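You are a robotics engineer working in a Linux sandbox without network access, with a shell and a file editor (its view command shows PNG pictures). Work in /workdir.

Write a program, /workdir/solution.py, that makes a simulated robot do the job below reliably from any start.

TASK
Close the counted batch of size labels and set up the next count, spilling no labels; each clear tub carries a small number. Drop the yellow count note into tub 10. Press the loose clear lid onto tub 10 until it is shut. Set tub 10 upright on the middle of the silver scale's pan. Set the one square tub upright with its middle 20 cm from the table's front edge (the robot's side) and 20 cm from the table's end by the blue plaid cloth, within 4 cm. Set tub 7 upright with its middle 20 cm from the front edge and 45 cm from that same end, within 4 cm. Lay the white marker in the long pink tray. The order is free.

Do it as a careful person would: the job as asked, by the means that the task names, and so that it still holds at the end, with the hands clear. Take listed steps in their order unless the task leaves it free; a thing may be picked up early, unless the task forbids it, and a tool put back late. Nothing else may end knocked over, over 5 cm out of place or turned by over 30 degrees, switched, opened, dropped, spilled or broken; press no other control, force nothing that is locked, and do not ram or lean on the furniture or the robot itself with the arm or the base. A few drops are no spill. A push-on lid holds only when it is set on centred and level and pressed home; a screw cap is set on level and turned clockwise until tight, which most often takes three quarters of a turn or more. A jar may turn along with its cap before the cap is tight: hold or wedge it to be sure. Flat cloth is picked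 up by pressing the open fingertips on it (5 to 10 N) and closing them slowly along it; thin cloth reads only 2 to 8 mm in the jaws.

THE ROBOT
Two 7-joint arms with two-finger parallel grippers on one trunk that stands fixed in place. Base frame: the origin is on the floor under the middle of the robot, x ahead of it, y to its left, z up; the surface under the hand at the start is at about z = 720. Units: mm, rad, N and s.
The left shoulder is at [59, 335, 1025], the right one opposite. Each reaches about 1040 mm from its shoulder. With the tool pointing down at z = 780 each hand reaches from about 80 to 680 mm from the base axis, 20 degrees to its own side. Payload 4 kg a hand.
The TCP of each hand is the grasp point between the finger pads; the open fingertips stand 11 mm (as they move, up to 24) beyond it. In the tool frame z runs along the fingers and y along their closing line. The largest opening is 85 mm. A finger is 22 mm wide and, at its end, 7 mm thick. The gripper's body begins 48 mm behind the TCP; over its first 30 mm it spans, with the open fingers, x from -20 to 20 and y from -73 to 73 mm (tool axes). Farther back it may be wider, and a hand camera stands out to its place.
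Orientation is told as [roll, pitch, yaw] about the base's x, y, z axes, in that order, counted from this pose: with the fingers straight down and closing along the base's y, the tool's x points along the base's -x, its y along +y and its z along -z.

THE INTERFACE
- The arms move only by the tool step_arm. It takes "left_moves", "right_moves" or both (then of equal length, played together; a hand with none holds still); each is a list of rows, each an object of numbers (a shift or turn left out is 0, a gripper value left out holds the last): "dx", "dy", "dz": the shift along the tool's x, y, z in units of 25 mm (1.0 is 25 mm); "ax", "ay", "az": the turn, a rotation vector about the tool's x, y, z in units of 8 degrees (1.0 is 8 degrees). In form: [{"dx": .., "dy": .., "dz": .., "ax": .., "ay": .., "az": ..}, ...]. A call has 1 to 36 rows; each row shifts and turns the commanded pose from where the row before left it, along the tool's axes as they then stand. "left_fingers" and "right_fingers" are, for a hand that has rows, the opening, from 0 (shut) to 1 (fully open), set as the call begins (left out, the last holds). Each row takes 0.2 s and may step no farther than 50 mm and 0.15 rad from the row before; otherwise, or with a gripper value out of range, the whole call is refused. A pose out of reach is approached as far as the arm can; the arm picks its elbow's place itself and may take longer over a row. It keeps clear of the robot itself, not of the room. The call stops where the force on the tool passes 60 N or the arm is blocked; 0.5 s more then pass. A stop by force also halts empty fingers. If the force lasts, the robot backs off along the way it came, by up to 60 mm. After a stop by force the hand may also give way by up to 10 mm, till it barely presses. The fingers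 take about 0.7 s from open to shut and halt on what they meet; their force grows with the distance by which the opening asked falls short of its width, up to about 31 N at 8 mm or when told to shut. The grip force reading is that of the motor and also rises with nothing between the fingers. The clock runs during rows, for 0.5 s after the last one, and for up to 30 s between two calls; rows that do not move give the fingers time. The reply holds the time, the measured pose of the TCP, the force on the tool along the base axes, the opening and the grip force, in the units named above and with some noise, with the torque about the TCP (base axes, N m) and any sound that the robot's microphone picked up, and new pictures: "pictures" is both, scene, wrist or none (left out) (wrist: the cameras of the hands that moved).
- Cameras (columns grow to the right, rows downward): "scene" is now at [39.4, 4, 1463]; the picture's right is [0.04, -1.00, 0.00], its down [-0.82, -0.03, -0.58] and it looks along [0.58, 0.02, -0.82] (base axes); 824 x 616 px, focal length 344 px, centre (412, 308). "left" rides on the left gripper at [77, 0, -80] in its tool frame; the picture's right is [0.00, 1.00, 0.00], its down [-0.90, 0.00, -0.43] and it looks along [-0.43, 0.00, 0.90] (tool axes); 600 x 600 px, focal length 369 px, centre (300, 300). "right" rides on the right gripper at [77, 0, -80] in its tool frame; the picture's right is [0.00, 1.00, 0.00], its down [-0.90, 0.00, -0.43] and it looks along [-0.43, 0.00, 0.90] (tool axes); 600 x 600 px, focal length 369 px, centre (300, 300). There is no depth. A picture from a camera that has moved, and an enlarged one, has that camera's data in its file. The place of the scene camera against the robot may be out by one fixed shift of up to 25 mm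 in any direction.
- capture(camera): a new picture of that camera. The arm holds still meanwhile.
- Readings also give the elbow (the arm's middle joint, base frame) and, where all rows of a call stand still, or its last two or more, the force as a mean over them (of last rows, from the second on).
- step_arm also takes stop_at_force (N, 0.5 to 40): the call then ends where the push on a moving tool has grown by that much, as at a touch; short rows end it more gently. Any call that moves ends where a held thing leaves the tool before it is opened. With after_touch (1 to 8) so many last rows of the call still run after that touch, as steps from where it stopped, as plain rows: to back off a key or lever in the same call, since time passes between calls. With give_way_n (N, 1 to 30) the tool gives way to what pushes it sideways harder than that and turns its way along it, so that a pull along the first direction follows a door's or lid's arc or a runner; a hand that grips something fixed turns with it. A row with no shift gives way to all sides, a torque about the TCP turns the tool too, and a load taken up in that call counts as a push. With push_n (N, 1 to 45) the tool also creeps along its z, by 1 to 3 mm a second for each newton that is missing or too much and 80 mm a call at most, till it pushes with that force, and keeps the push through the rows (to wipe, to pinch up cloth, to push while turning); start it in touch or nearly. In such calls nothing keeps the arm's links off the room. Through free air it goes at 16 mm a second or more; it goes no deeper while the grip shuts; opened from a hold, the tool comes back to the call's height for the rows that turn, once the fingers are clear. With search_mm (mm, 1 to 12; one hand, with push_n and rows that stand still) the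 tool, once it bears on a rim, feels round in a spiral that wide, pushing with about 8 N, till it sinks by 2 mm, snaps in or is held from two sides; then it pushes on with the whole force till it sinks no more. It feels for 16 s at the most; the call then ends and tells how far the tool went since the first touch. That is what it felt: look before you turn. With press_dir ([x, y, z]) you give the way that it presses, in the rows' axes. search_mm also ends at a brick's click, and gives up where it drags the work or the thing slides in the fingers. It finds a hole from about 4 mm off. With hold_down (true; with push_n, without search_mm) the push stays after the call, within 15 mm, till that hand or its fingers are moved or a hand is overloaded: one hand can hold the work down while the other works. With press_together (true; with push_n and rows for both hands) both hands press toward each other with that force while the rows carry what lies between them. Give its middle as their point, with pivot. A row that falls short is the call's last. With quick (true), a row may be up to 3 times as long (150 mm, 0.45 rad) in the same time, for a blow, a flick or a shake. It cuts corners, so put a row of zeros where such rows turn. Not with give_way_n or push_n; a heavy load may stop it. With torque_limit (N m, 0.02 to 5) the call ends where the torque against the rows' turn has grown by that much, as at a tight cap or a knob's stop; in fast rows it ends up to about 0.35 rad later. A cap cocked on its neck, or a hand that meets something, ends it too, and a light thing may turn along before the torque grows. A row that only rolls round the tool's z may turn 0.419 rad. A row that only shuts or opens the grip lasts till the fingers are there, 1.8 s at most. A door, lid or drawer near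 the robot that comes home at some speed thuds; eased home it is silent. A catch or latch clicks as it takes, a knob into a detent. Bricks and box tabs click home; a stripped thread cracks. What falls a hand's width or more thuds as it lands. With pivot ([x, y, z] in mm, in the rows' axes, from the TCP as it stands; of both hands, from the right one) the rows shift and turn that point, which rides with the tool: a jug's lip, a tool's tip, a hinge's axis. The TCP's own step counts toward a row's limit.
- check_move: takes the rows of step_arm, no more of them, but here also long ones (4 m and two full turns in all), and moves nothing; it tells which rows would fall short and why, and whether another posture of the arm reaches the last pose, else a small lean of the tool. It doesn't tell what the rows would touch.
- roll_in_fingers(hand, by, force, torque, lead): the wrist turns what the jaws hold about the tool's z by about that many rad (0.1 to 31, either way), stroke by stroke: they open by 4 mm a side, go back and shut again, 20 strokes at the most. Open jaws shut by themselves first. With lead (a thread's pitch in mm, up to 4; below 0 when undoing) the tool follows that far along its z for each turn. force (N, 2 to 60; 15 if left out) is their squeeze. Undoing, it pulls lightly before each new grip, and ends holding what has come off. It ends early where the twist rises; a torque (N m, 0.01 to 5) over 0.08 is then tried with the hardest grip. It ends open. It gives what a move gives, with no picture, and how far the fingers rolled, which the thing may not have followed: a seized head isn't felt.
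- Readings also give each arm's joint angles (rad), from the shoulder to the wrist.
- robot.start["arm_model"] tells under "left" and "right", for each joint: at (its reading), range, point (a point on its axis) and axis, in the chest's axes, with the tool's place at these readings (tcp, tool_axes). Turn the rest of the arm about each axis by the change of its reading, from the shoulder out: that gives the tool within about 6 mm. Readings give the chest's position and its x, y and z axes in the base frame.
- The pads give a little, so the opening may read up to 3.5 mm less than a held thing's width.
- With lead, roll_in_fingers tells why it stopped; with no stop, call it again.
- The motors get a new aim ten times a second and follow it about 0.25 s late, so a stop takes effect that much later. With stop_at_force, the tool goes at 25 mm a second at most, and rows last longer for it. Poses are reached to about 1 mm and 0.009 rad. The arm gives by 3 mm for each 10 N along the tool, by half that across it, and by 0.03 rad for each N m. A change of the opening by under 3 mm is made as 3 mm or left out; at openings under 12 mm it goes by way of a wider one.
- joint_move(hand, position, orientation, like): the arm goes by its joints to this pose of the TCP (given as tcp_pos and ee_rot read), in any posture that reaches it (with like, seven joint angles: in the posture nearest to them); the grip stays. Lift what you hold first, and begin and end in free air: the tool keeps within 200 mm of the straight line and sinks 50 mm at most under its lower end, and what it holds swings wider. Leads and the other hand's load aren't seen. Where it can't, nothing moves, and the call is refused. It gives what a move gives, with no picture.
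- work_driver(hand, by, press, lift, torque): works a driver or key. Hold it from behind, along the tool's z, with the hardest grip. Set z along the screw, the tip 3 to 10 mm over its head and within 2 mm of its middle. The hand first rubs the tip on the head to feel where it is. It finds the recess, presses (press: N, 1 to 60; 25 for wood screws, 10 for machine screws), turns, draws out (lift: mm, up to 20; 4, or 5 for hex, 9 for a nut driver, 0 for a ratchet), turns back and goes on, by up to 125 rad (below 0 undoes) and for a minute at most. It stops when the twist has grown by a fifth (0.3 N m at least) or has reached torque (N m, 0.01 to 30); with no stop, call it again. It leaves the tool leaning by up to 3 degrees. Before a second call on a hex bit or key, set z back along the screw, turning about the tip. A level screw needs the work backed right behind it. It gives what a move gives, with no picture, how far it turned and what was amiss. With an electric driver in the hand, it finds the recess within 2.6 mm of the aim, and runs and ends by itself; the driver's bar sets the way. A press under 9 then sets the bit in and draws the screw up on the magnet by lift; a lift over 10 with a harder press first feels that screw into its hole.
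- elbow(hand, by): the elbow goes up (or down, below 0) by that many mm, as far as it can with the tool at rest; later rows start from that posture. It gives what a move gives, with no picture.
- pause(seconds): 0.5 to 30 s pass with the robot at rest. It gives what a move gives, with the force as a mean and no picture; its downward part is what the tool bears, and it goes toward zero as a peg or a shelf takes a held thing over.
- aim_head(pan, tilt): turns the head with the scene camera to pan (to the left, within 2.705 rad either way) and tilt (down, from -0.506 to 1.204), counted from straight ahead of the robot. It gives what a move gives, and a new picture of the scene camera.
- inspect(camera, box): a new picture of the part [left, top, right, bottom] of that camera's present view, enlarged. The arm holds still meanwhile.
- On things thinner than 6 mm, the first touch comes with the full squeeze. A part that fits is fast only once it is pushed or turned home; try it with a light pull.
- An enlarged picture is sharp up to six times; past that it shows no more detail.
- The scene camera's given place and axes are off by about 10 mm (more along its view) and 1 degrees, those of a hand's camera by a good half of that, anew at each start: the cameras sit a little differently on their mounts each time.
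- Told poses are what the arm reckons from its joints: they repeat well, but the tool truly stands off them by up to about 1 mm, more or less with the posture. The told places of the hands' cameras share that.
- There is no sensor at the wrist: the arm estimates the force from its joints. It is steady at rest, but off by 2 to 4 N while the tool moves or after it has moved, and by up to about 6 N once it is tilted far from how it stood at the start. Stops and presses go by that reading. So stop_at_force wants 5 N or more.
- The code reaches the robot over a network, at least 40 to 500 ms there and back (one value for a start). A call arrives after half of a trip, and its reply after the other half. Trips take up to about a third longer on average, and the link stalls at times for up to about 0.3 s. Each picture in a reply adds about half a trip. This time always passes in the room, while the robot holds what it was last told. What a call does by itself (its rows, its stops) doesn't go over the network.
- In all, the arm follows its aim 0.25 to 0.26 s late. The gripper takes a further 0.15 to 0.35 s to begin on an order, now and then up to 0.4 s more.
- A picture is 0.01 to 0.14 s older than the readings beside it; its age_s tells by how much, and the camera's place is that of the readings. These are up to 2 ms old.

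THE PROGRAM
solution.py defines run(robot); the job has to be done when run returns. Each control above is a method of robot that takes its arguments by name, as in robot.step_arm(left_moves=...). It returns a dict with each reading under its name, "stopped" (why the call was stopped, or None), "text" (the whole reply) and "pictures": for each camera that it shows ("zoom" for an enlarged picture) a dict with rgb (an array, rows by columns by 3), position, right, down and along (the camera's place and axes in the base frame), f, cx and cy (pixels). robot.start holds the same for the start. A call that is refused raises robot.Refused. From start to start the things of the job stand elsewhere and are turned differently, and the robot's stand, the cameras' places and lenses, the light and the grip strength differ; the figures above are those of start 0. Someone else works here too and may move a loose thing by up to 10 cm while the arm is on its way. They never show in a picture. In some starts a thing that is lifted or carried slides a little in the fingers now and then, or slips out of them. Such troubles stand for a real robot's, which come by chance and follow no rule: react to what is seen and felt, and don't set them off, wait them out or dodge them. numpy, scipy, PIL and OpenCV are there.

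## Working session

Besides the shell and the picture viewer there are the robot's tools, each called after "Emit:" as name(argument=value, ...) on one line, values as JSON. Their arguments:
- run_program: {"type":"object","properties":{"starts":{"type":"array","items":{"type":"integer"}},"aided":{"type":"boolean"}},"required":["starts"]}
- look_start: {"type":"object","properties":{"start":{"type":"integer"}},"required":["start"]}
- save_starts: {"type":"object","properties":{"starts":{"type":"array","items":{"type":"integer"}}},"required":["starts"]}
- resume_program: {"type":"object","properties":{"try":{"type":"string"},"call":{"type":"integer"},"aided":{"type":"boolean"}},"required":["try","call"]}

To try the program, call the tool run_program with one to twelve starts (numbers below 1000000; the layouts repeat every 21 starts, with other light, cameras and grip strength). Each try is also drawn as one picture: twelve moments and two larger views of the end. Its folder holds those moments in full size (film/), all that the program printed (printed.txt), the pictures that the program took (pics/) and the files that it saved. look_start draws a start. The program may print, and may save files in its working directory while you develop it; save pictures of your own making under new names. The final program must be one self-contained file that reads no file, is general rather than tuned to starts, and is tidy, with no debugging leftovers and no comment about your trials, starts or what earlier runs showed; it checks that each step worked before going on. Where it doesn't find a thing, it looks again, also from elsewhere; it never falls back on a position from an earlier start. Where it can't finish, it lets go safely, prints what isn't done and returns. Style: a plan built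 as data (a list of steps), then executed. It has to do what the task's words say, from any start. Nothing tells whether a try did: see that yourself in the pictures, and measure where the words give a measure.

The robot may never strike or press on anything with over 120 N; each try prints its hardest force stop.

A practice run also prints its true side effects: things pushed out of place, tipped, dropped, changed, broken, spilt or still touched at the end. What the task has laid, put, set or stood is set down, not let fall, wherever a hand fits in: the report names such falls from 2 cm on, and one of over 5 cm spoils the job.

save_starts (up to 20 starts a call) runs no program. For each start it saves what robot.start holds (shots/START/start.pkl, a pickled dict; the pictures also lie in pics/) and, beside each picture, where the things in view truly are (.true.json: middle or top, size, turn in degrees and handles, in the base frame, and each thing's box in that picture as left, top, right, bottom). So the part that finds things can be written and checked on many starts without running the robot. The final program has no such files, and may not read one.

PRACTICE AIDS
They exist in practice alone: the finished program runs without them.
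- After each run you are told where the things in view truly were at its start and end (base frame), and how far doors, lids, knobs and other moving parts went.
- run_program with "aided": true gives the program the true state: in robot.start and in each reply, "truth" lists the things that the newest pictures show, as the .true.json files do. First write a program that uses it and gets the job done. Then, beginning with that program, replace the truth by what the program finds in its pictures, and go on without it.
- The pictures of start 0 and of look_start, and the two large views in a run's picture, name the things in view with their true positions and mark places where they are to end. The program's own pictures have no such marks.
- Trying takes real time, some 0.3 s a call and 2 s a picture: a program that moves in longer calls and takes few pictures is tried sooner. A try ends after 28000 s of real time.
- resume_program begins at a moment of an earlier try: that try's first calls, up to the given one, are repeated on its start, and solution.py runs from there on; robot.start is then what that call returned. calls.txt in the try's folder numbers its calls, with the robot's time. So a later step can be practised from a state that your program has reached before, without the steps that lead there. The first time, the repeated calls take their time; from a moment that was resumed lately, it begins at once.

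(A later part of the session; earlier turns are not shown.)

Emit:
run_program(starts=[147013,147015,147016,147017,147020,28])

```text
start 147013: the program ran to its end; ended at 641 s after 333 calls; force stops 0; side effects: none; picture: runs/118_start147013/film.png
truly, at the start (base frame, mm): count note middle [540.0, 210.0, 721.0], its own corners [[511.0, 223.0, 722.0], [526.0, 182.0, 722.0], [569.0, 197.0, 720.0], [554.0, 238.0, 720.0]], 100% lying open; number 10 tub middle [505.0, -27.0, 749.0], turned 98.0 degrees; kitchen scale pan top [488.0, -350.0, 738.0], turned -90.0 degrees; marker pen middle [734.0, -42.0, 727.0], turned -37.0 degrees; pen tray top [625.0, -285.0, 724.0], turned -90.0 degrees; number 7 tub middle [828.0, -134.0, 742.0], turned -101.0 degrees; square number 8 tub middle [750.0, 156.0, 756.0], turned -90.0 degrees; tub lid middle [500.0, -170.0, 723.0], turned -90.0 degrees; kitchen scale middle [470.0, -350.0, 729.0], turned -90.0 degrees; long pink tray middle [625.0, -285.0, 725.0], turned -90.0 degrees; count slip middle [626.0, -103.0, 724.0], its own corners [[615.0, -95.0, 725.0], [620.0, -116.0, 725.0], [638.0, -112.0, 725.0], [633.0, -90.0, 725.0]], 100% lying open; kitchen scale tare button middle [384.0, -405.0, 739.0], slid to -0.0 (shut 0.0, open 2.0); tape tag middle [683.0, -90.0, 721.0], turned -72.0 degrees; eraser middle [754.0, -88.0, 723.0], turned -57.0 degrees; filled mailing bag middle [720.0, -463.0, 765.0]; stray blank label middle [752.0, -58.0, 721.0], its own corners [[740.0, -65.0, 721.0], [752.0, -72.0, 721.0], [764.0, -51.0, 721.0], [751.0, -44.0, 721.0]], 100% lying open
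truly, at the end (base frame, mm): count note middle [473.0, -348.0, 743.0], its own corners [[452.0, -324.0, 742.0], [496.0, -327.0, 742.0], [493.0, -373.0, 742.0], [449.0, -370.0, 742.0]], 100% lying open; number 10 tub middle [488.0, -351.0, 767.0], turned 90.0 degrees; kitchen scale pan top [488.0, -350.0, 738.0], turned -90.0 degrees; marker pen middle [626.0, -285.0, 731.0], turned 0.0 degrees; pen tray top [625.0, -285.0, 724.0], turned -90.0 degrees; number 7 tub middle [531.0, 0.0, 742.0], turned -101.0 degrees; square number 8 tub middle [534.0, 249.0, 756.0], turned -93.0 degrees; tub lid middle [488.0, -351.0, 795.0], turned -90.0 degrees; kitchen scale tare button middle [384.0, -405.0, 739.0], slid to -0.0 (shut 0.0, open 2.0); kitchen scale middle [470.0, -350.0, 729.0], turned -90.0 degrees; xxxl size label middle [505.0, 299.0, 728.0], its own corners [[495.0, 309.0, 726.0], [491.0, 295.0, 727.0], [515.0, 290.0, 729.0], [518.0, 303.0, 728.0]], 100% lying open; xxxl size label middle [525.0, 303.0, 729.0], its own corners [[513.0, 311.0, 729.0], [512.0, 297.0, 730.0], [536.0, 296.0, 728.0], [537.0, 310.0, 727.0]], 100% lying open; xxxl size label middle [486.0, 287.0, 726.0], its own corners [[491.0, 299.0, 725.0], [477.0, 297.0, 725.0], [481.0, 274.0, 727.0], [495.0, 276.0, 728.0]], 100% lying open; xxxl size label middle [493.0, 281.0, 729.0], its own corners [[496.0, 268.0, 731.0], [506.0, 277.0, 731.0], [490.0, 294.0, 727.0], [480.0, 285.0, 728.0]], 100% lying open; xxxl size label middle [522.0, 289.0, 730.0], its own corners [[536.0, 288.0, 729.0], [528.0, 277.0, 728.0], [508.0, 290.0, 731.0], [516.0, 301.0, 732.0]], 100% lying open; xxxl size label middle [489.0, 276.0, 726.0], its own corners [[501.0, 268.0, 726.0], [488.0, 262.0, 728.0], [478.0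, 284.0, 725.0], [491.0, 290.0, 725.0]], 100% lying open
truly, parts that move: kitchen scale tare button slides from 0 (shut) to 2 (open) mm: -0 at the start, -0 to -0 on the way, -0 at the end
set the square tub in its place: what the left hand held has left its fingers
All steps are done.

start 147015: the program ran to its end; ended at 696 s after 337 calls; force stops 0; side effects: something was spilt; picture: runs/118_start147015/film.png
truly, at the start (base frame, mm): count note middle [540.0, 310.0, 721.0], its own corners [[511.0, 323.0, 722.0], [526.0, 282.0, 722.0], [569.0, 297.0, 720.0], [554.0, 338.0, 720.0]], 100% lying open; number 10 tub middle [456.0, 86.0, 749.0], turned -79.0 degrees; kitchen scale pan top [488.0, -250.0, 738.0], turned -90.0 degrees; marker pen middle [734.0, 58.0, 727.0], turned -37.0 degrees; pen tray top [625.0, -185.0, 724.0], turned -90.0 degrees; number 7 tub middle [828.0, -34.0, 742.0], turned -101.0 degrees; square number 8 tub middle [750.0, 256.0, 756.0], turned -90.0 degrees; tub lid middle [500.0, -70.0, 723.0], turned -90.0 degrees; long pink tray middle [625.0, -185.0, 725.0], turned -90.0 degrees; kitchen scale middle [470.0, -250.0, 729.0], turned -90.0 degrees; count slip middle [626.0, -3.0, 724.0], its own corners [[615.0, 5.0, 725.0], [620.0, -16.0, 725.0], [638.0, -12.0, 725.0], [633.0, 10.0, 725.0]], 100% lying open; xxxl size label middle [698.0, 293.0, 727.0], its own corners [[703.0, 306.0, 725.0], [689.0, 304.0, 725.0], [692.0, 280.0, 727.0], [706.0, 282.0, 728.0]], 100% lying open; xxxl size label middle [705.0, 286.0, 730.0], its own corners [[709.0, 272.0, 731.0], [718.0, 282.0, 733.0], [702.0, 299.0, 728.0], [692.0, 289.0, 728.0]], 100% lying open; xxxl size label middle [700.0, 282.0, 726.0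], its own corners [[712.0, 274.0, 726.0], [699.0, 269.0, 728.0], [689.0, 290.0, 725.0], [702.0, 296.0, 726.0]], 100% lying open; xxxl size label middle [700.0, 264.0, 729.0], its own corners [[709.0, 274.0, 730.0], [695.0, 277.0, 729.0], [691.0, 253.0, 728.0], [704.0, 251.0, 730.0]], 100% lying open; xxxl size label middle [714.0, 306.0, 728.0], its own corners [[703.0, 315.0, 727.0], [701.0, 301.0, 728.0], [724.0, 297.0, 729.0], [727.0, 310.0, 728.0]], 100% lying open
truly, at the end (base frame, mm): number 10 tub middle [491.0, -250.0, 767.0], turned -90.0 degrees; kitchen scale pan top [488.0, -250.0, 738.0], turned -90.0 degrees; marker pen middle [624.0, -189.0, 731.0], turned 0.0 degrees; pen tray top [622.0, -185.0, 724.0], turned -90.0 degrees; number 7 tub middle [531.0, 101.0, 742.0], turned -101.0 degrees; square number 8 tub middle [535.0, 350.0, 756.0], turned -90.0 degrees; xxxl size label middle [499.0, 400.0, 728.0], its own corners [[488.0, 409.0, 726.0], [485.0, 395.0, 727.0], [509.0, 390.0, 729.0], [512.0, 404.0, 728.0]], 100% lying open; xxxl size label middle [482.0, 386.0, 727.0], its own corners [[487.0, 399.0, 725.0], [473.0, 397.0, 725.0], [477.0, 373.0, 727.0], [491.0, 376.0, 728.0]], 100% lying open; xxxl size label middle [489.0, 381.0, 730.0], its own corners [[492.0, 367.0, 731.0], [502.0, 377.0, 732.0], [485.0, 394.0, 728.0], [475.0, 384.0, 728.0]], 100% lying open; xxxl size label middle [517.0, 404.0, 729.0], its own corners [[504.0, 411.0, 729.0], [505.0, 397.0, 730.0], [529.0, 398.0, 728.0], [528.0, 412.0, 727.0]], 100% lying open; xxxl size label middle [503.0, 395.0, 727.0], its own corners [[515.0, 389.0, 728.0], [503.0, 382.0, 727.0], [490.0, 402.0, 726.0], [502.0, 409.0, 726.0]], 100% lying open; xxxl size label middle [513.0,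 390.0, 730.0], its own corners [[526.0, 389.0, 730.0], [518.0, 378.0, 729.0], [499.0, 391.0, 731.0], [507.0, 403.0, 732.0]], 100% lying open; xxxl size label middle [503.0, 391.0, 726.0], its own corners [[491.0, 398.0, 726.0], [491.0, 385.0, 726.0], [515.0, 384.0, 726.0], [515.0, 398.0, 726.0]], 100% lying open; xxxl size label middle [485.0, 376.0, 726.0], its own corners [[497.0, 368.0, 726.0], [484.0, 362.0, 728.0], [474.0, 384.0, 725.0], [486.0, 390.0, 726.0]], 100% lying open; xxxl size label middle [498.0, 377.0, 729.0], its own corners [[507.0, 367.0, 729.0], [512.0, 381.0, 730.0], [489.0, 387.0, 728.0], [485.0, 374.0, 729.0]], 100% lying open; xxxl size label middle [501.0, 375.0, 729.0], its own corners [[489.0, 370.0, 729.0], [500.0, 362.0, 729.0], [514.0, 381.0, 729.0], [502.0, 389.0, 729.0]], 100% lying open
truly, parts that move: kitchen scale tare button slides from 0 (shut) to 2 (open) mm: -0 at the start, -0 to -0 on the way, -0 at the end
lay the marker in the tray: it found no way there; nothing moved
All steps are done.

start 147016: the program ran to its end; ended at 604 s after 319 calls; force stops 0; side effects: none; picture: runs/118_start147016/film.png
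truly, at the start (base frame, mm): count note middle [540.0, 260.0, 721.0], its own corners [[511.0, 273.0, 722.0], [526.0, 232.0, 722.0], [569.0, 247.0, 720.0], [554.0, 288.0, 720.0]], 100% lying open; number 10 tub middle [473.0, 37.0, 749.0], turned -66.0 degrees; kitchen scale pan top [488.0, -300.0, 738.0], turned -90.0 degrees; marker pen middle [734.0, 8.0, 727.0], turned -37.0 degrees; pen tray top [625.0, -235.0, 724.0], turned -90.0 degrees; number 7 tub middle [828.0, -84.0, 742.0], turned -101.0 degrees; square number 8 tub middle [750.0, 206.0, 756.0], turned -90.0 degrees; kitchen scale middle [470.0, -300.0, 729.0], turned -90.0 degrees; kitchen scale tare button middle [384.0, -355.0, 739.0], slid to -0.0 (shut 0.0, open 2.0); tub lid middle [500.0, -120.0, 723.0], turned -90.0 degrees; long pink tray middle [625.0, -235.0, 725.0], turned -90.0 degrees; filled mailing bag middle [720.0, -413.0, 765.0]; count slip middle [626.0, -53.0, 724.0], its own corners [[615.0, -45.0, 725.0], [620.0, -66.0, 725.0], [638.0, -62.0, 725.0], [633.0, -40.0, 725.0]], 100% lying open; xxxl size label middle [692.0, 182.0, 728.0], its own corners [[698.0, 194.0, 730.0], [686.0, 193.0, 725.0], [685.0, 170.0, 726.0], [698.0, 170.0, 733.0]], 100% lying open; xxxl size label middle [698.0, 174.0, 729.0], its own corners [[694.0, 187.0, 727.0], [707.0, 185.0, 731.0], [703.0, 161.0, 731.0], [690.0, 163.0, 728.0]], 100% lying open
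truly, at the end (base frame, mm): number 10 tub middle [489.0, -301.0, 767.0], turned -91.0 degrees; kitchen scale pan top [488.0, -300.0, 738.0], turned -90.0 degrees; marker pen middle [623.0, -236.0, 731.0], turned 1.0 degrees; pen tray top [622.0, -235.0, 724.0], turned -91.0 degrees; number 7 tub middle [532.0, 51.0, 742.0], turned -101.0 degrees; square number 8 tub middle [533.0, 300.0, 756.0], turned -89.0 degrees; tub lid middle [489.0, -301.0, 795.0], turned -90.0 degrees; kitchen scale tare button middle [384.0, -355.0, 739.0], slid to -0.0 (shut 0.0, open 2.0); xxxl size label middle [515.0, 354.0, 729.0], its own corners [[503.0, 360.0, 729.0], [504.0, 346.0, 730.0], [528.0, 348.0, 728.0], [527.0, 362.0, 727.0]], 100% lying open; xxxl size label middle [481.0, 336.0, 727.0], its own corners [[486.0, 349.0, 725.0], [473.0, 347.0, 726.0], [476.0, 323.0, 727.0], [490.0, 326.0, 728.0]], 100% lying open; xxxl size label middle [488.0, 330.0, 730.0], its own corners [[492.0, 317.0, 731.0], [501.0, 327.0, 732.0], [484.0, 343.0, 728.0], [475.0, 333.0, 728.0]], 100% lying open; xxxl size label middle [534.0, 351.0, 730.0], its own corners [[546.0, 359.0, 729.0], [533.0, 364.0, 726.0], [523.0, 343.0, 731.0], [535.0, 338.0, 734.0]], 100% lying open; xxxl size label middle [497.0, 327.0, 729.0], its own corners [[506.0, 317.0, 729.0], [511.0, 330.0, 730.0], [488.0, 337.0, 728.0], [484.0, 324.0, 729.0]], 100% lying open; xxxl size label middle [484.0, 326.0, 726.0], its own corners [[496.0, 318.0, 726.0], [483.0, 312.0, 728.0], [473.0, 333.0, 725.0], [485.0, 339.0, 726.0]], 100% lying open; xxxl size label middle [500.0, 325.0, 728.0], its own corners [[488.0, 319.0, 729.0], [499.0, 311.0, 729.0], [513.0, 331.0, 729.0], [502.0, 339.0, 729.0]], 100% lying open; xxxl size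 label middle [521.0, 329.0, 731.0], its own corners [[507.0, 330.0, 731.0], [516.0, 341.0, 732.0], [535.0, 327.0, 730.0], [526.0, 316.0, 730.0]], 100% lying open
truly, parts that move: kitchen scale tare button slides from 0 (shut) to 2 (open) mm: -0 at the start, -0 to -0 on the way, -0 at the end
All steps are done.

start 147017: the program ran to its end; ended at 636 s after 322 calls; force stops 0; side effects: none; picture: runs/118_start147017/film.png
truly, at the start (base frame, mm): count note middle [490.0, 310.0, 721.0], its own corners [[461.0, 323.0, 722.0], [476.0, 282.0, 722.0], [519.0, 297.0, 720.0], [504.0, 338.0, 720.0]], 100% lying open; number 10 tub middle [440.0, 94.0, 749.0], turned -5.0 degrees; kitchen scale pan top [438.0, -250.0, 738.0], turned -90.0 degrees; marker pen middle [684.0, 58.0, 727.0], turned -37.0 degrees; pen tray top [575.0, -185.0, 724.0], turned -90.0 degrees; number 7 tub middle [778.0, -34.0, 742.0], turned -101.0 degrees; square number 8 tub middle [700.0, 256.0, 756.0], turned -90.0 degrees; xxxl size label middle [642.0, 232.0, 728.0], its own corners [[649.0, 244.0, 730.0], [636.0, 243.0, 725.0], [635.0, 220.0, 726.0], [648.0, 220.0, 733.0]], 100% lying open; xxxl size label middle [650.0, 264.0, 729.0], its own corners [[659.0, 274.0, 730.0], [645.0, 277.0, 729.0], [641.0, 253.0, 728.0], [654.0, 251.0, 730.0]], 100% lying open; xxxl size label middle [657.0, 258.0, 731.0], its own corners [[649.0, 247.0, 732.0], [643.0, 259.0, 732.0], [665.0, 269.0, 730.0], [671.0, 256.0, 730.0]], 100% lying open; xxxl size label middle [648.0, 224.0, 729.0], its own corners [[644.0, 237.0, 727.0], [657.0, 235.0, 731.0], [653.0, 211.0, 731.0], [640.0, 213.0, 728.0]], 100% lying open; xxxl size label middle [655.0, 286.0, 730.0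], its own corners [[659.0, 272.0, 731.0], [668.0, 282.0, 733.0], [652.0, 299.0, 728.0], [642.0, 289.0, 728.0]], 100% lying open; xxl size label middle [651.0, 248.0, 727.0], its own corners [[653.0, 234.0, 726.0], [640.0, 240.0, 725.0], [649.0, 262.0, 728.0], [662.0, 256.0, 728.0]], 100% lying open; xxxl size label middle [661.0, 257.0, 732.0], its own corners [[648.0, 255.0, 733.0], [657.0, 244.0, 734.0], [675.0, 260.0, 730.0], [665.0, 271.0, 731.0]], 100% lying open; xxxl size label middle [648.0, 293.0, 727.0], its own corners [[653.0, 306.0, 725.0], [639.0, 304.0, 725.0], [642.0, 280.0, 727.0], [656.0, 282.0, 728.0]], 100% lying open; xxxl size label middle [650.0, 282.0, 726.0], its own corners [[662.0, 274.0, 726.0], [649.0, 269.0, 728.0], [639.0, 290.0, 725.0], [652.0, 296.0, 726.0]], 100% lying open
truly, at the end (base frame, mm): count note middle [424.0, -212.0, 755.0], its own corners [[427.0, -241.0, 742.0], [396.0, -222.0, 767.0], [420.0, -183.0, 767.0], [451.0, -202.0, 742.0]], 96% lying open; number 10 tub middle [439.0, -251.0, 767.0], turned 0.0 degrees; kitchen scale pan top [438.0, -250.0, 738.0], turned -90.0 degrees; marker pen middle [573.0, -189.0, 731.0], turned -1.0 degrees; pen tray top [573.0, -185.0, 724.0], turned -91.0 degrees; number 7 tub middle [481.0, 101.0, 742.0], turned -100.0 degrees; square number 8 tub middle [484.0, 348.0, 756.0], turned -91.0 degrees; xxxl size label middle [449.0, 398.0, 728.0], its own corners [[439.0, 407.0, 726.0], [436.0, 394.0, 728.0], [459.0, 389.0, 729.0], [462.0, 402.0, 728.0]], 100% lying open; xxxl size label middle [467.0, 403.0, 729.0], its own corners [[454.0, 409.0, 729.0], [455.0, 395.0, 730.0], [479.0, 396.0, 728.0], [478.0, 410.0, 727.0]], 100% lying open; xxxl size label middle [453.0, 394.0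, 727.0], its own corners [[465.0, 387.0, 728.0], [453.0, 380.0, 727.0], [441.0, 400.0, 726.0], [453.0, 407.0, 726.0]], 100% lying open; xxxl size label middle [462.0, 389.0, 730.0], its own corners [[476.0, 387.0, 730.0], [468.0, 376.0, 729.0], [448.0, 390.0, 731.0], [457.0, 401.0, 732.0]], 100% lying open; xxxl size label middle [432.0, 385.0, 727.0], its own corners [[437.0, 398.0, 725.0], [424.0, 396.0, 725.0], [427.0, 372.0, 727.0], [441.0, 374.0, 728.0]], 100% lying open; xxxl size label middle [439.0, 379.0, 730.0], its own corners [[442.0, 366.0, 731.0], [452.0, 375.0, 732.0], [435.0, 392.0, 728.0], [426.0, 382.0, 728.0]], 100% lying open; xxxl size label middle [485.0, 399.0, 730.0], its own corners [[497.0, 406.0, 729.0], [484.0, 412.0, 726.0], [474.0, 391.0, 730.0], [486.0, 386.0, 734.0]], 100% lying open; xxxl size label middle [453.0, 390.0, 726.0], its own corners [[442.0, 397.0, 726.0], [441.0, 383.0, 726.0], [465.0, 383.0, 726.0], [465.0, 397.0, 726.0]], 100% lying open; xxxl size label middle [448.0, 376.0, 729.0], its own corners [[457.0, 365.0, 729.0], [462.0, 379.0, 730.0], [439.0, 386.0, 728.0], [435.0, 373.0, 729.0]], 100% lying open
truly, parts that move: kitchen scale tare button slides from 0 (shut) to 2 (open) mm: -0 at the start, -0 to -0 on the way, -0 at the end
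lay the marker in the tray: the marker is no longer where it was
All steps are done.

start 147020: the program ran to its end; ended at 698 s after 329 calls; force stops 0; side effects: none; picture: runs/118_start147020/film.png
truly, at the start (base frame, mm): count note middle [540.0, 260.0, 721.0], its own corners [[511.0, 273.0, 722.0], [526.0, 232.0, 722.0], [569.0, 247.0, 720.0], [554.0, 288.0, 720.0]], 100% lying open; number 10 tub middle [484.0, 52.0, 749.0], turned -82.0 degrees; kitchen scale pan top [488.0, -300.0, 738.0], turned -90.0 degrees; marker pen middle [734.0, 8.0, 727.0], turned -37.0 degrees; pen tray top [625.0, -235.0, 724.0], turned -90.0 degrees; number 7 tub middle [828.0, -84.0, 742.0], turned -101.0 degrees; square number 8 tub middle [750.0, 206.0, 756.0], turned -90.0 degrees; xxxl size label middle [692.0, 182.0, 728.0], its own corners [[698.0, 194.0, 730.0], [686.0, 193.0, 725.0], [685.0, 170.0, 726.0], [698.0, 170.0, 733.0]], 100% lying open; xxxl size label middle [698.0, 174.0, 729.0], its own corners [[694.0, 187.0, 727.0], [707.0, 185.0, 731.0], [703.0, 161.0, 731.0], [690.0, 163.0, 728.0]], 100% lying open; xxxl size label middle [699.0, 176.0, 728.0], its own corners [[709.0, 167.0, 730.0], [712.0, 181.0, 730.0], [690.0, 185.0, 725.0], [687.0, 172.0, 725.0]], 100% lying open; xxxl size label middle [700.0, 214.0, 729.0], its own corners [[709.0, 224.0, 730.0], [695.0, 227.0, 729.0], [691.0, 203.0, 728.0], [704.0, 201.0, 730.0]], 100% lying open; xxl size label middle [701.0, 198.0, 727.0], its own corners [[703.0, 184.0, 726.0], [690.0, 190.0, 725.0], [699.0, 212.0, 728.0], [712.0, 206.0, 728.0]], 100% lying open; xxxl size label middle [707.0, 208.0, 731.0], its own corners [[699.0, 197.0, 732.0], [693.0, 209.0, 732.0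], [715.0, 219.0, 730.0], [721.0, 206.0, 730.0]], 100% lying open; xxxl size label middle [711.0, 207.0, 732.0], its own corners [[698.0, 204.0, 733.0], [707.0, 194.0, 734.0], [725.0, 210.0, 730.0], [715.0, 221.0, 731.0]], 100% lying open; xxxl size label middle [697.0, 243.0, 727.0], its own corners [[703.0, 256.0, 725.0], [689.0, 254.0, 725.0], [692.0, 230.0, 727.0], [706.0, 232.0, 728.0]], 100% lying open; xxxl size label middle [700.0, 232.0, 726.0], its own corners [[712.0, 224.0, 726.0], [699.0, 219.0, 728.0], [689.0, 240.0, 725.0], [702.0, 246.0, 726.0]], 100% lying open
truly, at the end (base frame, mm): count note middle [532.0, -286.0, 743.0], its own corners [[510.0, -309.0, 744.0], [554.0, -309.0, 744.0], [554.0, -263.0, 742.0], [510.0, -263.0, 743.0]], 100% lying open; number 10 tub middle [489.0, -301.0, 767.0], turned -91.0 degrees; kitchen scale pan top [488.0, -300.0, 738.0], turned -90.0 degrees; marker pen middle [624.0, -237.0, 731.0], turned 1.0 degrees; pen tray top [625.0, -235.0, 724.0], turned -90.0 degrees; number 7 tub middle [531.0, 49.0, 742.0], turned -101.0 degrees; square number 8 tub middle [533.0, 298.0, 756.0], turned -90.0 degrees; tub lid middle [489.0, -301.0, 796.0], turned -90.0 degrees; kitchen scale tare button middle [384.0, -355.0, 739.0], slid to -0.0 (shut 0.0, open 2.0); xxxl size label middle [497.0, 347.0, 728.0], its own corners [[487.0, 356.0, 726.0], [484.0, 343.0, 728.0], [508.0, 338.0, 729.0], [510.0, 352.0, 728.0]], 100% lying open; xxxl size label middle [515.0, 352.0, 729.0], its own corners [[502.0, 358.0, 729.0], [503.0, 344.0, 730.0], [527.0, 346.0, 729.0], [526.0, 360.0, 727.0]], 100% lying open; xxxl size label middle [481.0, 335.0, 727.0], its own corners [[486.0, 347.0, 725.0], [472.0, 345.0, 725.0], [475.0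, 322.0, 727.0], [489.0, 324.0, 728.0]], 100% lying open; xxxl size label middle [501.0, 343.0, 727.0], its own corners [[514.0, 337.0, 728.0], [502.0, 329.0, 727.0], [489.0, 349.0, 726.0], [501.0, 357.0, 726.0]], 100% lying open; xxxl size label middle [488.0, 328.0, 730.0], its own corners [[491.0, 315.0, 731.0], [501.0, 325.0, 732.0], [484.0, 342.0, 728.0], [474.0, 332.0, 728.0]], 100% lying open; xxxl size label middle [511.0, 338.0, 730.0], its own corners [[525.0, 337.0, 730.0], [517.0, 326.0, 729.0], [497.0, 339.0, 731.0], [505.0, 351.0, 732.0]], 100% lying open; xxxl size label middle [502.0, 339.0, 726.0], its own corners [[490.0, 346.0, 726.0], [489.0, 332.0, 726.0], [513.0, 332.0, 726.0], [514.0, 346.0, 726.0]], 100% lying open
truly, parts that move: kitchen scale tare button slides from 0 (shut) to 2 (open) mm: -0 at the start, -0 to -0 on the way, -0 at the end
All steps are done.

start 28: the program ran to its end; ended at 482 s after 230 calls; force stops 0; side effects: none; picture: runs/118_start28/film.png
truly, at the start (base frame, mm): count note middle [490.0, 310.0, 721.0], its own corners [[461.0, 323.0, 722.0], [476.0, 282.0, 722.0], [519.0, 297.0, 720.0], [504.0, 338.0, 720.0]], 100% lying open; number 10 tub middle [380.0, 99.0, 749.0], turned -123.0 degrees; kitchen scale pan top [438.0, -250.0, 738.0], turned -90.0 degrees; marker pen middle [684.0, 58.0, 727.0], turned -37.0 degrees; pen tray top [575.0, -185.0, 724.0], turned -90.0 degrees; number 7 tub middle [778.0, -34.0, 742.0], turned -101.0 degrees; square number 8 tub middle [700.0, 256.0, 756.0], turned -90.0 degrees; xxxl size label middle [648.0, 293.0, 727.0], its own corners [[653.0, 306.0, 725.0], [639.0, 304.0, 725.0], [642.0, 280.0, 727.0], [656.0, 282.0, 728.0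]], 100% lying open; xxxl size label middle [655.0, 286.0, 730.0], its own corners [[659.0, 272.0, 731.0], [668.0, 282.0, 733.0], [652.0, 299.0, 728.0], [642.0, 289.0, 728.0]], 100% lying open; xxxl size label middle [664.0, 306.0, 728.0], its own corners [[653.0, 315.0, 727.0], [651.0, 301.0, 728.0], [674.0, 297.0, 729.0], [677.0, 310.0, 728.0]], 100% lying open; xxxl size label middle [650.0, 282.0, 726.0], its own corners [[662.0, 274.0, 726.0], [649.0, 269.0, 728.0], [639.0, 290.0, 725.0], [652.0, 296.0, 726.0]], 100% lying open; xxxl size label middle [663.0, 284.0, 729.0], its own corners [[672.0, 273.0, 729.0], [677.0, 287.0, 730.0], [654.0, 294.0, 728.0], [650.0, 280.0, 729.0]], 100% lying open; xxxl size label middle [676.0, 297.0, 730.0], its own corners [[690.0, 296.0, 730.0], [682.0, 284.0, 729.0], [662.0, 298.0, 731.0], [671.0, 310.0, 732.0]], 100% lying open; xxxl size label middle [668.0, 298.0, 726.0], its own corners [[656.0, 305.0, 726.0], [656.0, 291.0, 726.0], [680.0, 291.0, 726.0], [680.0, 305.0, 726.0]], 100% lying open; xxxl size label middle [650.0, 264.0, 729.0], its own corners [[659.0, 274.0, 730.0], [645.0, 277.0, 729.0], [641.0, 253.0, 728.0], [654.0, 251.0, 730.0]], 100% lying open; xxxl size label middle [681.0, 311.0, 729.0], its own corners [[669.0, 317.0, 729.0], [670.0, 303.0, 730.0], [693.0, 304.0, 729.0], [693.0, 318.0, 727.0]], 100% lying open
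truly, at the end (base frame, mm): number 10 tub middle [380.0, 99.0, 749.0], turned -123.0 degrees; kitchen scale pan top [438.0, -250.0, 738.0], turned -90.0 degrees; marker pen middle [574.0, -191.0, 731.0], turned 0.0 degrees; pen tray top [575.0, -185.0, 724.0], turned -90.0 degrees; number 7 tub middle [778.0, -34.0, 742.0], turned -101.0 degrees; square number 8 tub middle [482.0, 349.0, 756.0], turned -90.0 degrees; xxxl size label middle [447.0, 399.0, 728.0], its own corners [[436.0, 408.0, 726.0], [433.0, 395.0, 728.0], [457.0, 390.0, 729.0], [460.0, 403.0, 728.0]], 100% lying open; xxxl size label middle [464.0, 404.0, 729.0], its own corners [[452.0, 410.0, 729.0], [453.0, 396.0, 730.0], [477.0, 397.0, 728.0], [476.0, 411.0, 727.0]], 100% lying open; xxxl size label middle [461.0, 390.0, 730.0], its own corners [[474.0, 389.0, 730.0], [466.0, 377.0, 729.0], [447.0, 391.0, 731.0], [455.0, 403.0, 732.0]], 100% lying open; xxxl size label middle [437.0, 380.0, 730.0], its own corners [[441.0, 367.0, 731.0], [450.0, 377.0, 732.0], [433.0, 393.0, 728.0], [424.0, 383.0, 728.0]], 100% lying open; xxxl size label middle [483.0, 400.0, 730.0], its own corners [[495.0, 408.0, 728.0], [482.0, 413.0, 725.0], [472.0, 392.0, 731.0], [485.0, 387.0, 734.0]], 100% lying open; xxxl size label middle [470.0, 378.0, 731.0], its own corners [[456.0, 381.0, 731.0], [465.0, 391.0, 732.0], [483.0, 376.0, 730.0], [474.0, 366.0, 730.0]], 100% lying open; xxxl size label middle [498.0, 387.0, 730.0], its own corners [[500.0, 373.0, 730.0], [511.0, 382.0, 730.0], [496.0, 400.0, 729.0], [485.0, 392.0, 730.0]], 100% lying open; xxxl size label middle [432.0, 357.0, 729.0], its own corners [[441.0, 367.0, 730.0], [427.0, 370.0, 728.0], [422.0, 347.0, 728.0], [436.0, 344.0, 731.0]], 100%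 lying open; xxxl size label middle [460.0, 364.0, 729.0], its own corners [[462.0, 377.0, 730.0], [449.0, 372.0, 732.0], [457.0, 350.0, 729.0], [470.0, 355.0, 727.0]], 100% lying open; xxxl size label middle [488.0, 375.0, 730.0], its own corners [[501.0, 369.0, 730.0], [500.0, 382.0, 733.0], [476.0, 381.0, 730.0], [477.0, 367.0, 726.0]], 100% lying open
truly, parts that move: kitchen scale tare button slides from 0 (shut) to 2 (open) mm: -0 at the start, -0 to -0 on the way, -0 at the end
drop the note into tub 10: the note is not to be seen
set tub 7 in its place: the place for tub 7 is taken
drop the note into tub 10: the note is not to be seen
set tub 7 in its place: the place for tub 7 is taken
drop the note into tub 10: the note is not to be seen
set tub 7 in its place: the place for tub 7 is taken
Not done: drop the note into tub 10.
Not done: press the lid onto tub 10.
Not done: set tub 10 on the scale.
Not done: set tub 7 in its place.
```

```bash
cd /workdir; ls runs/118_start147015 runs/118_start28; cat runs/118_start147015/printed.txt; echo ------; cat runs/118_start28/printed.txt; wc -l dev/p*.py solution.py
```

```text
runs/118_start147015:
calls.txt
film
film.png
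pics
printed.txt
solution.py

runs/118_start28:
calls.txt
film
film.png
pics
printed.txt
solution.py
lay the marker in the tray: it found no way there; nothing moved
All steps are done.
------
drop the note into tub 10: the note is not to be seen
set tub 7 in its place: the place for tub 7 is taken
drop the note into tub 10: the note is not to be seen
set tub 7 in its place: the place for tub 7 is taken
drop the note into tub 10: the note is not to be seen
set tub 7 in its place: the place for tub 7 is taken
Not done: drop the note into tub 10.
Not done: press the lid onto tub 10.
Not done: set tub 10 on the scale.
Not done: set tub 7 in its place.
   202 dev/p1_motion.py
   433 dev/p2_vision.py
   197 dev/p3_hand.py
   262 dev/p4_world.py
   567 dev/p5_job.py
    26 dev/plan7.py
     9 dev/pm.py
  1661 solution.py
  3357 total
```

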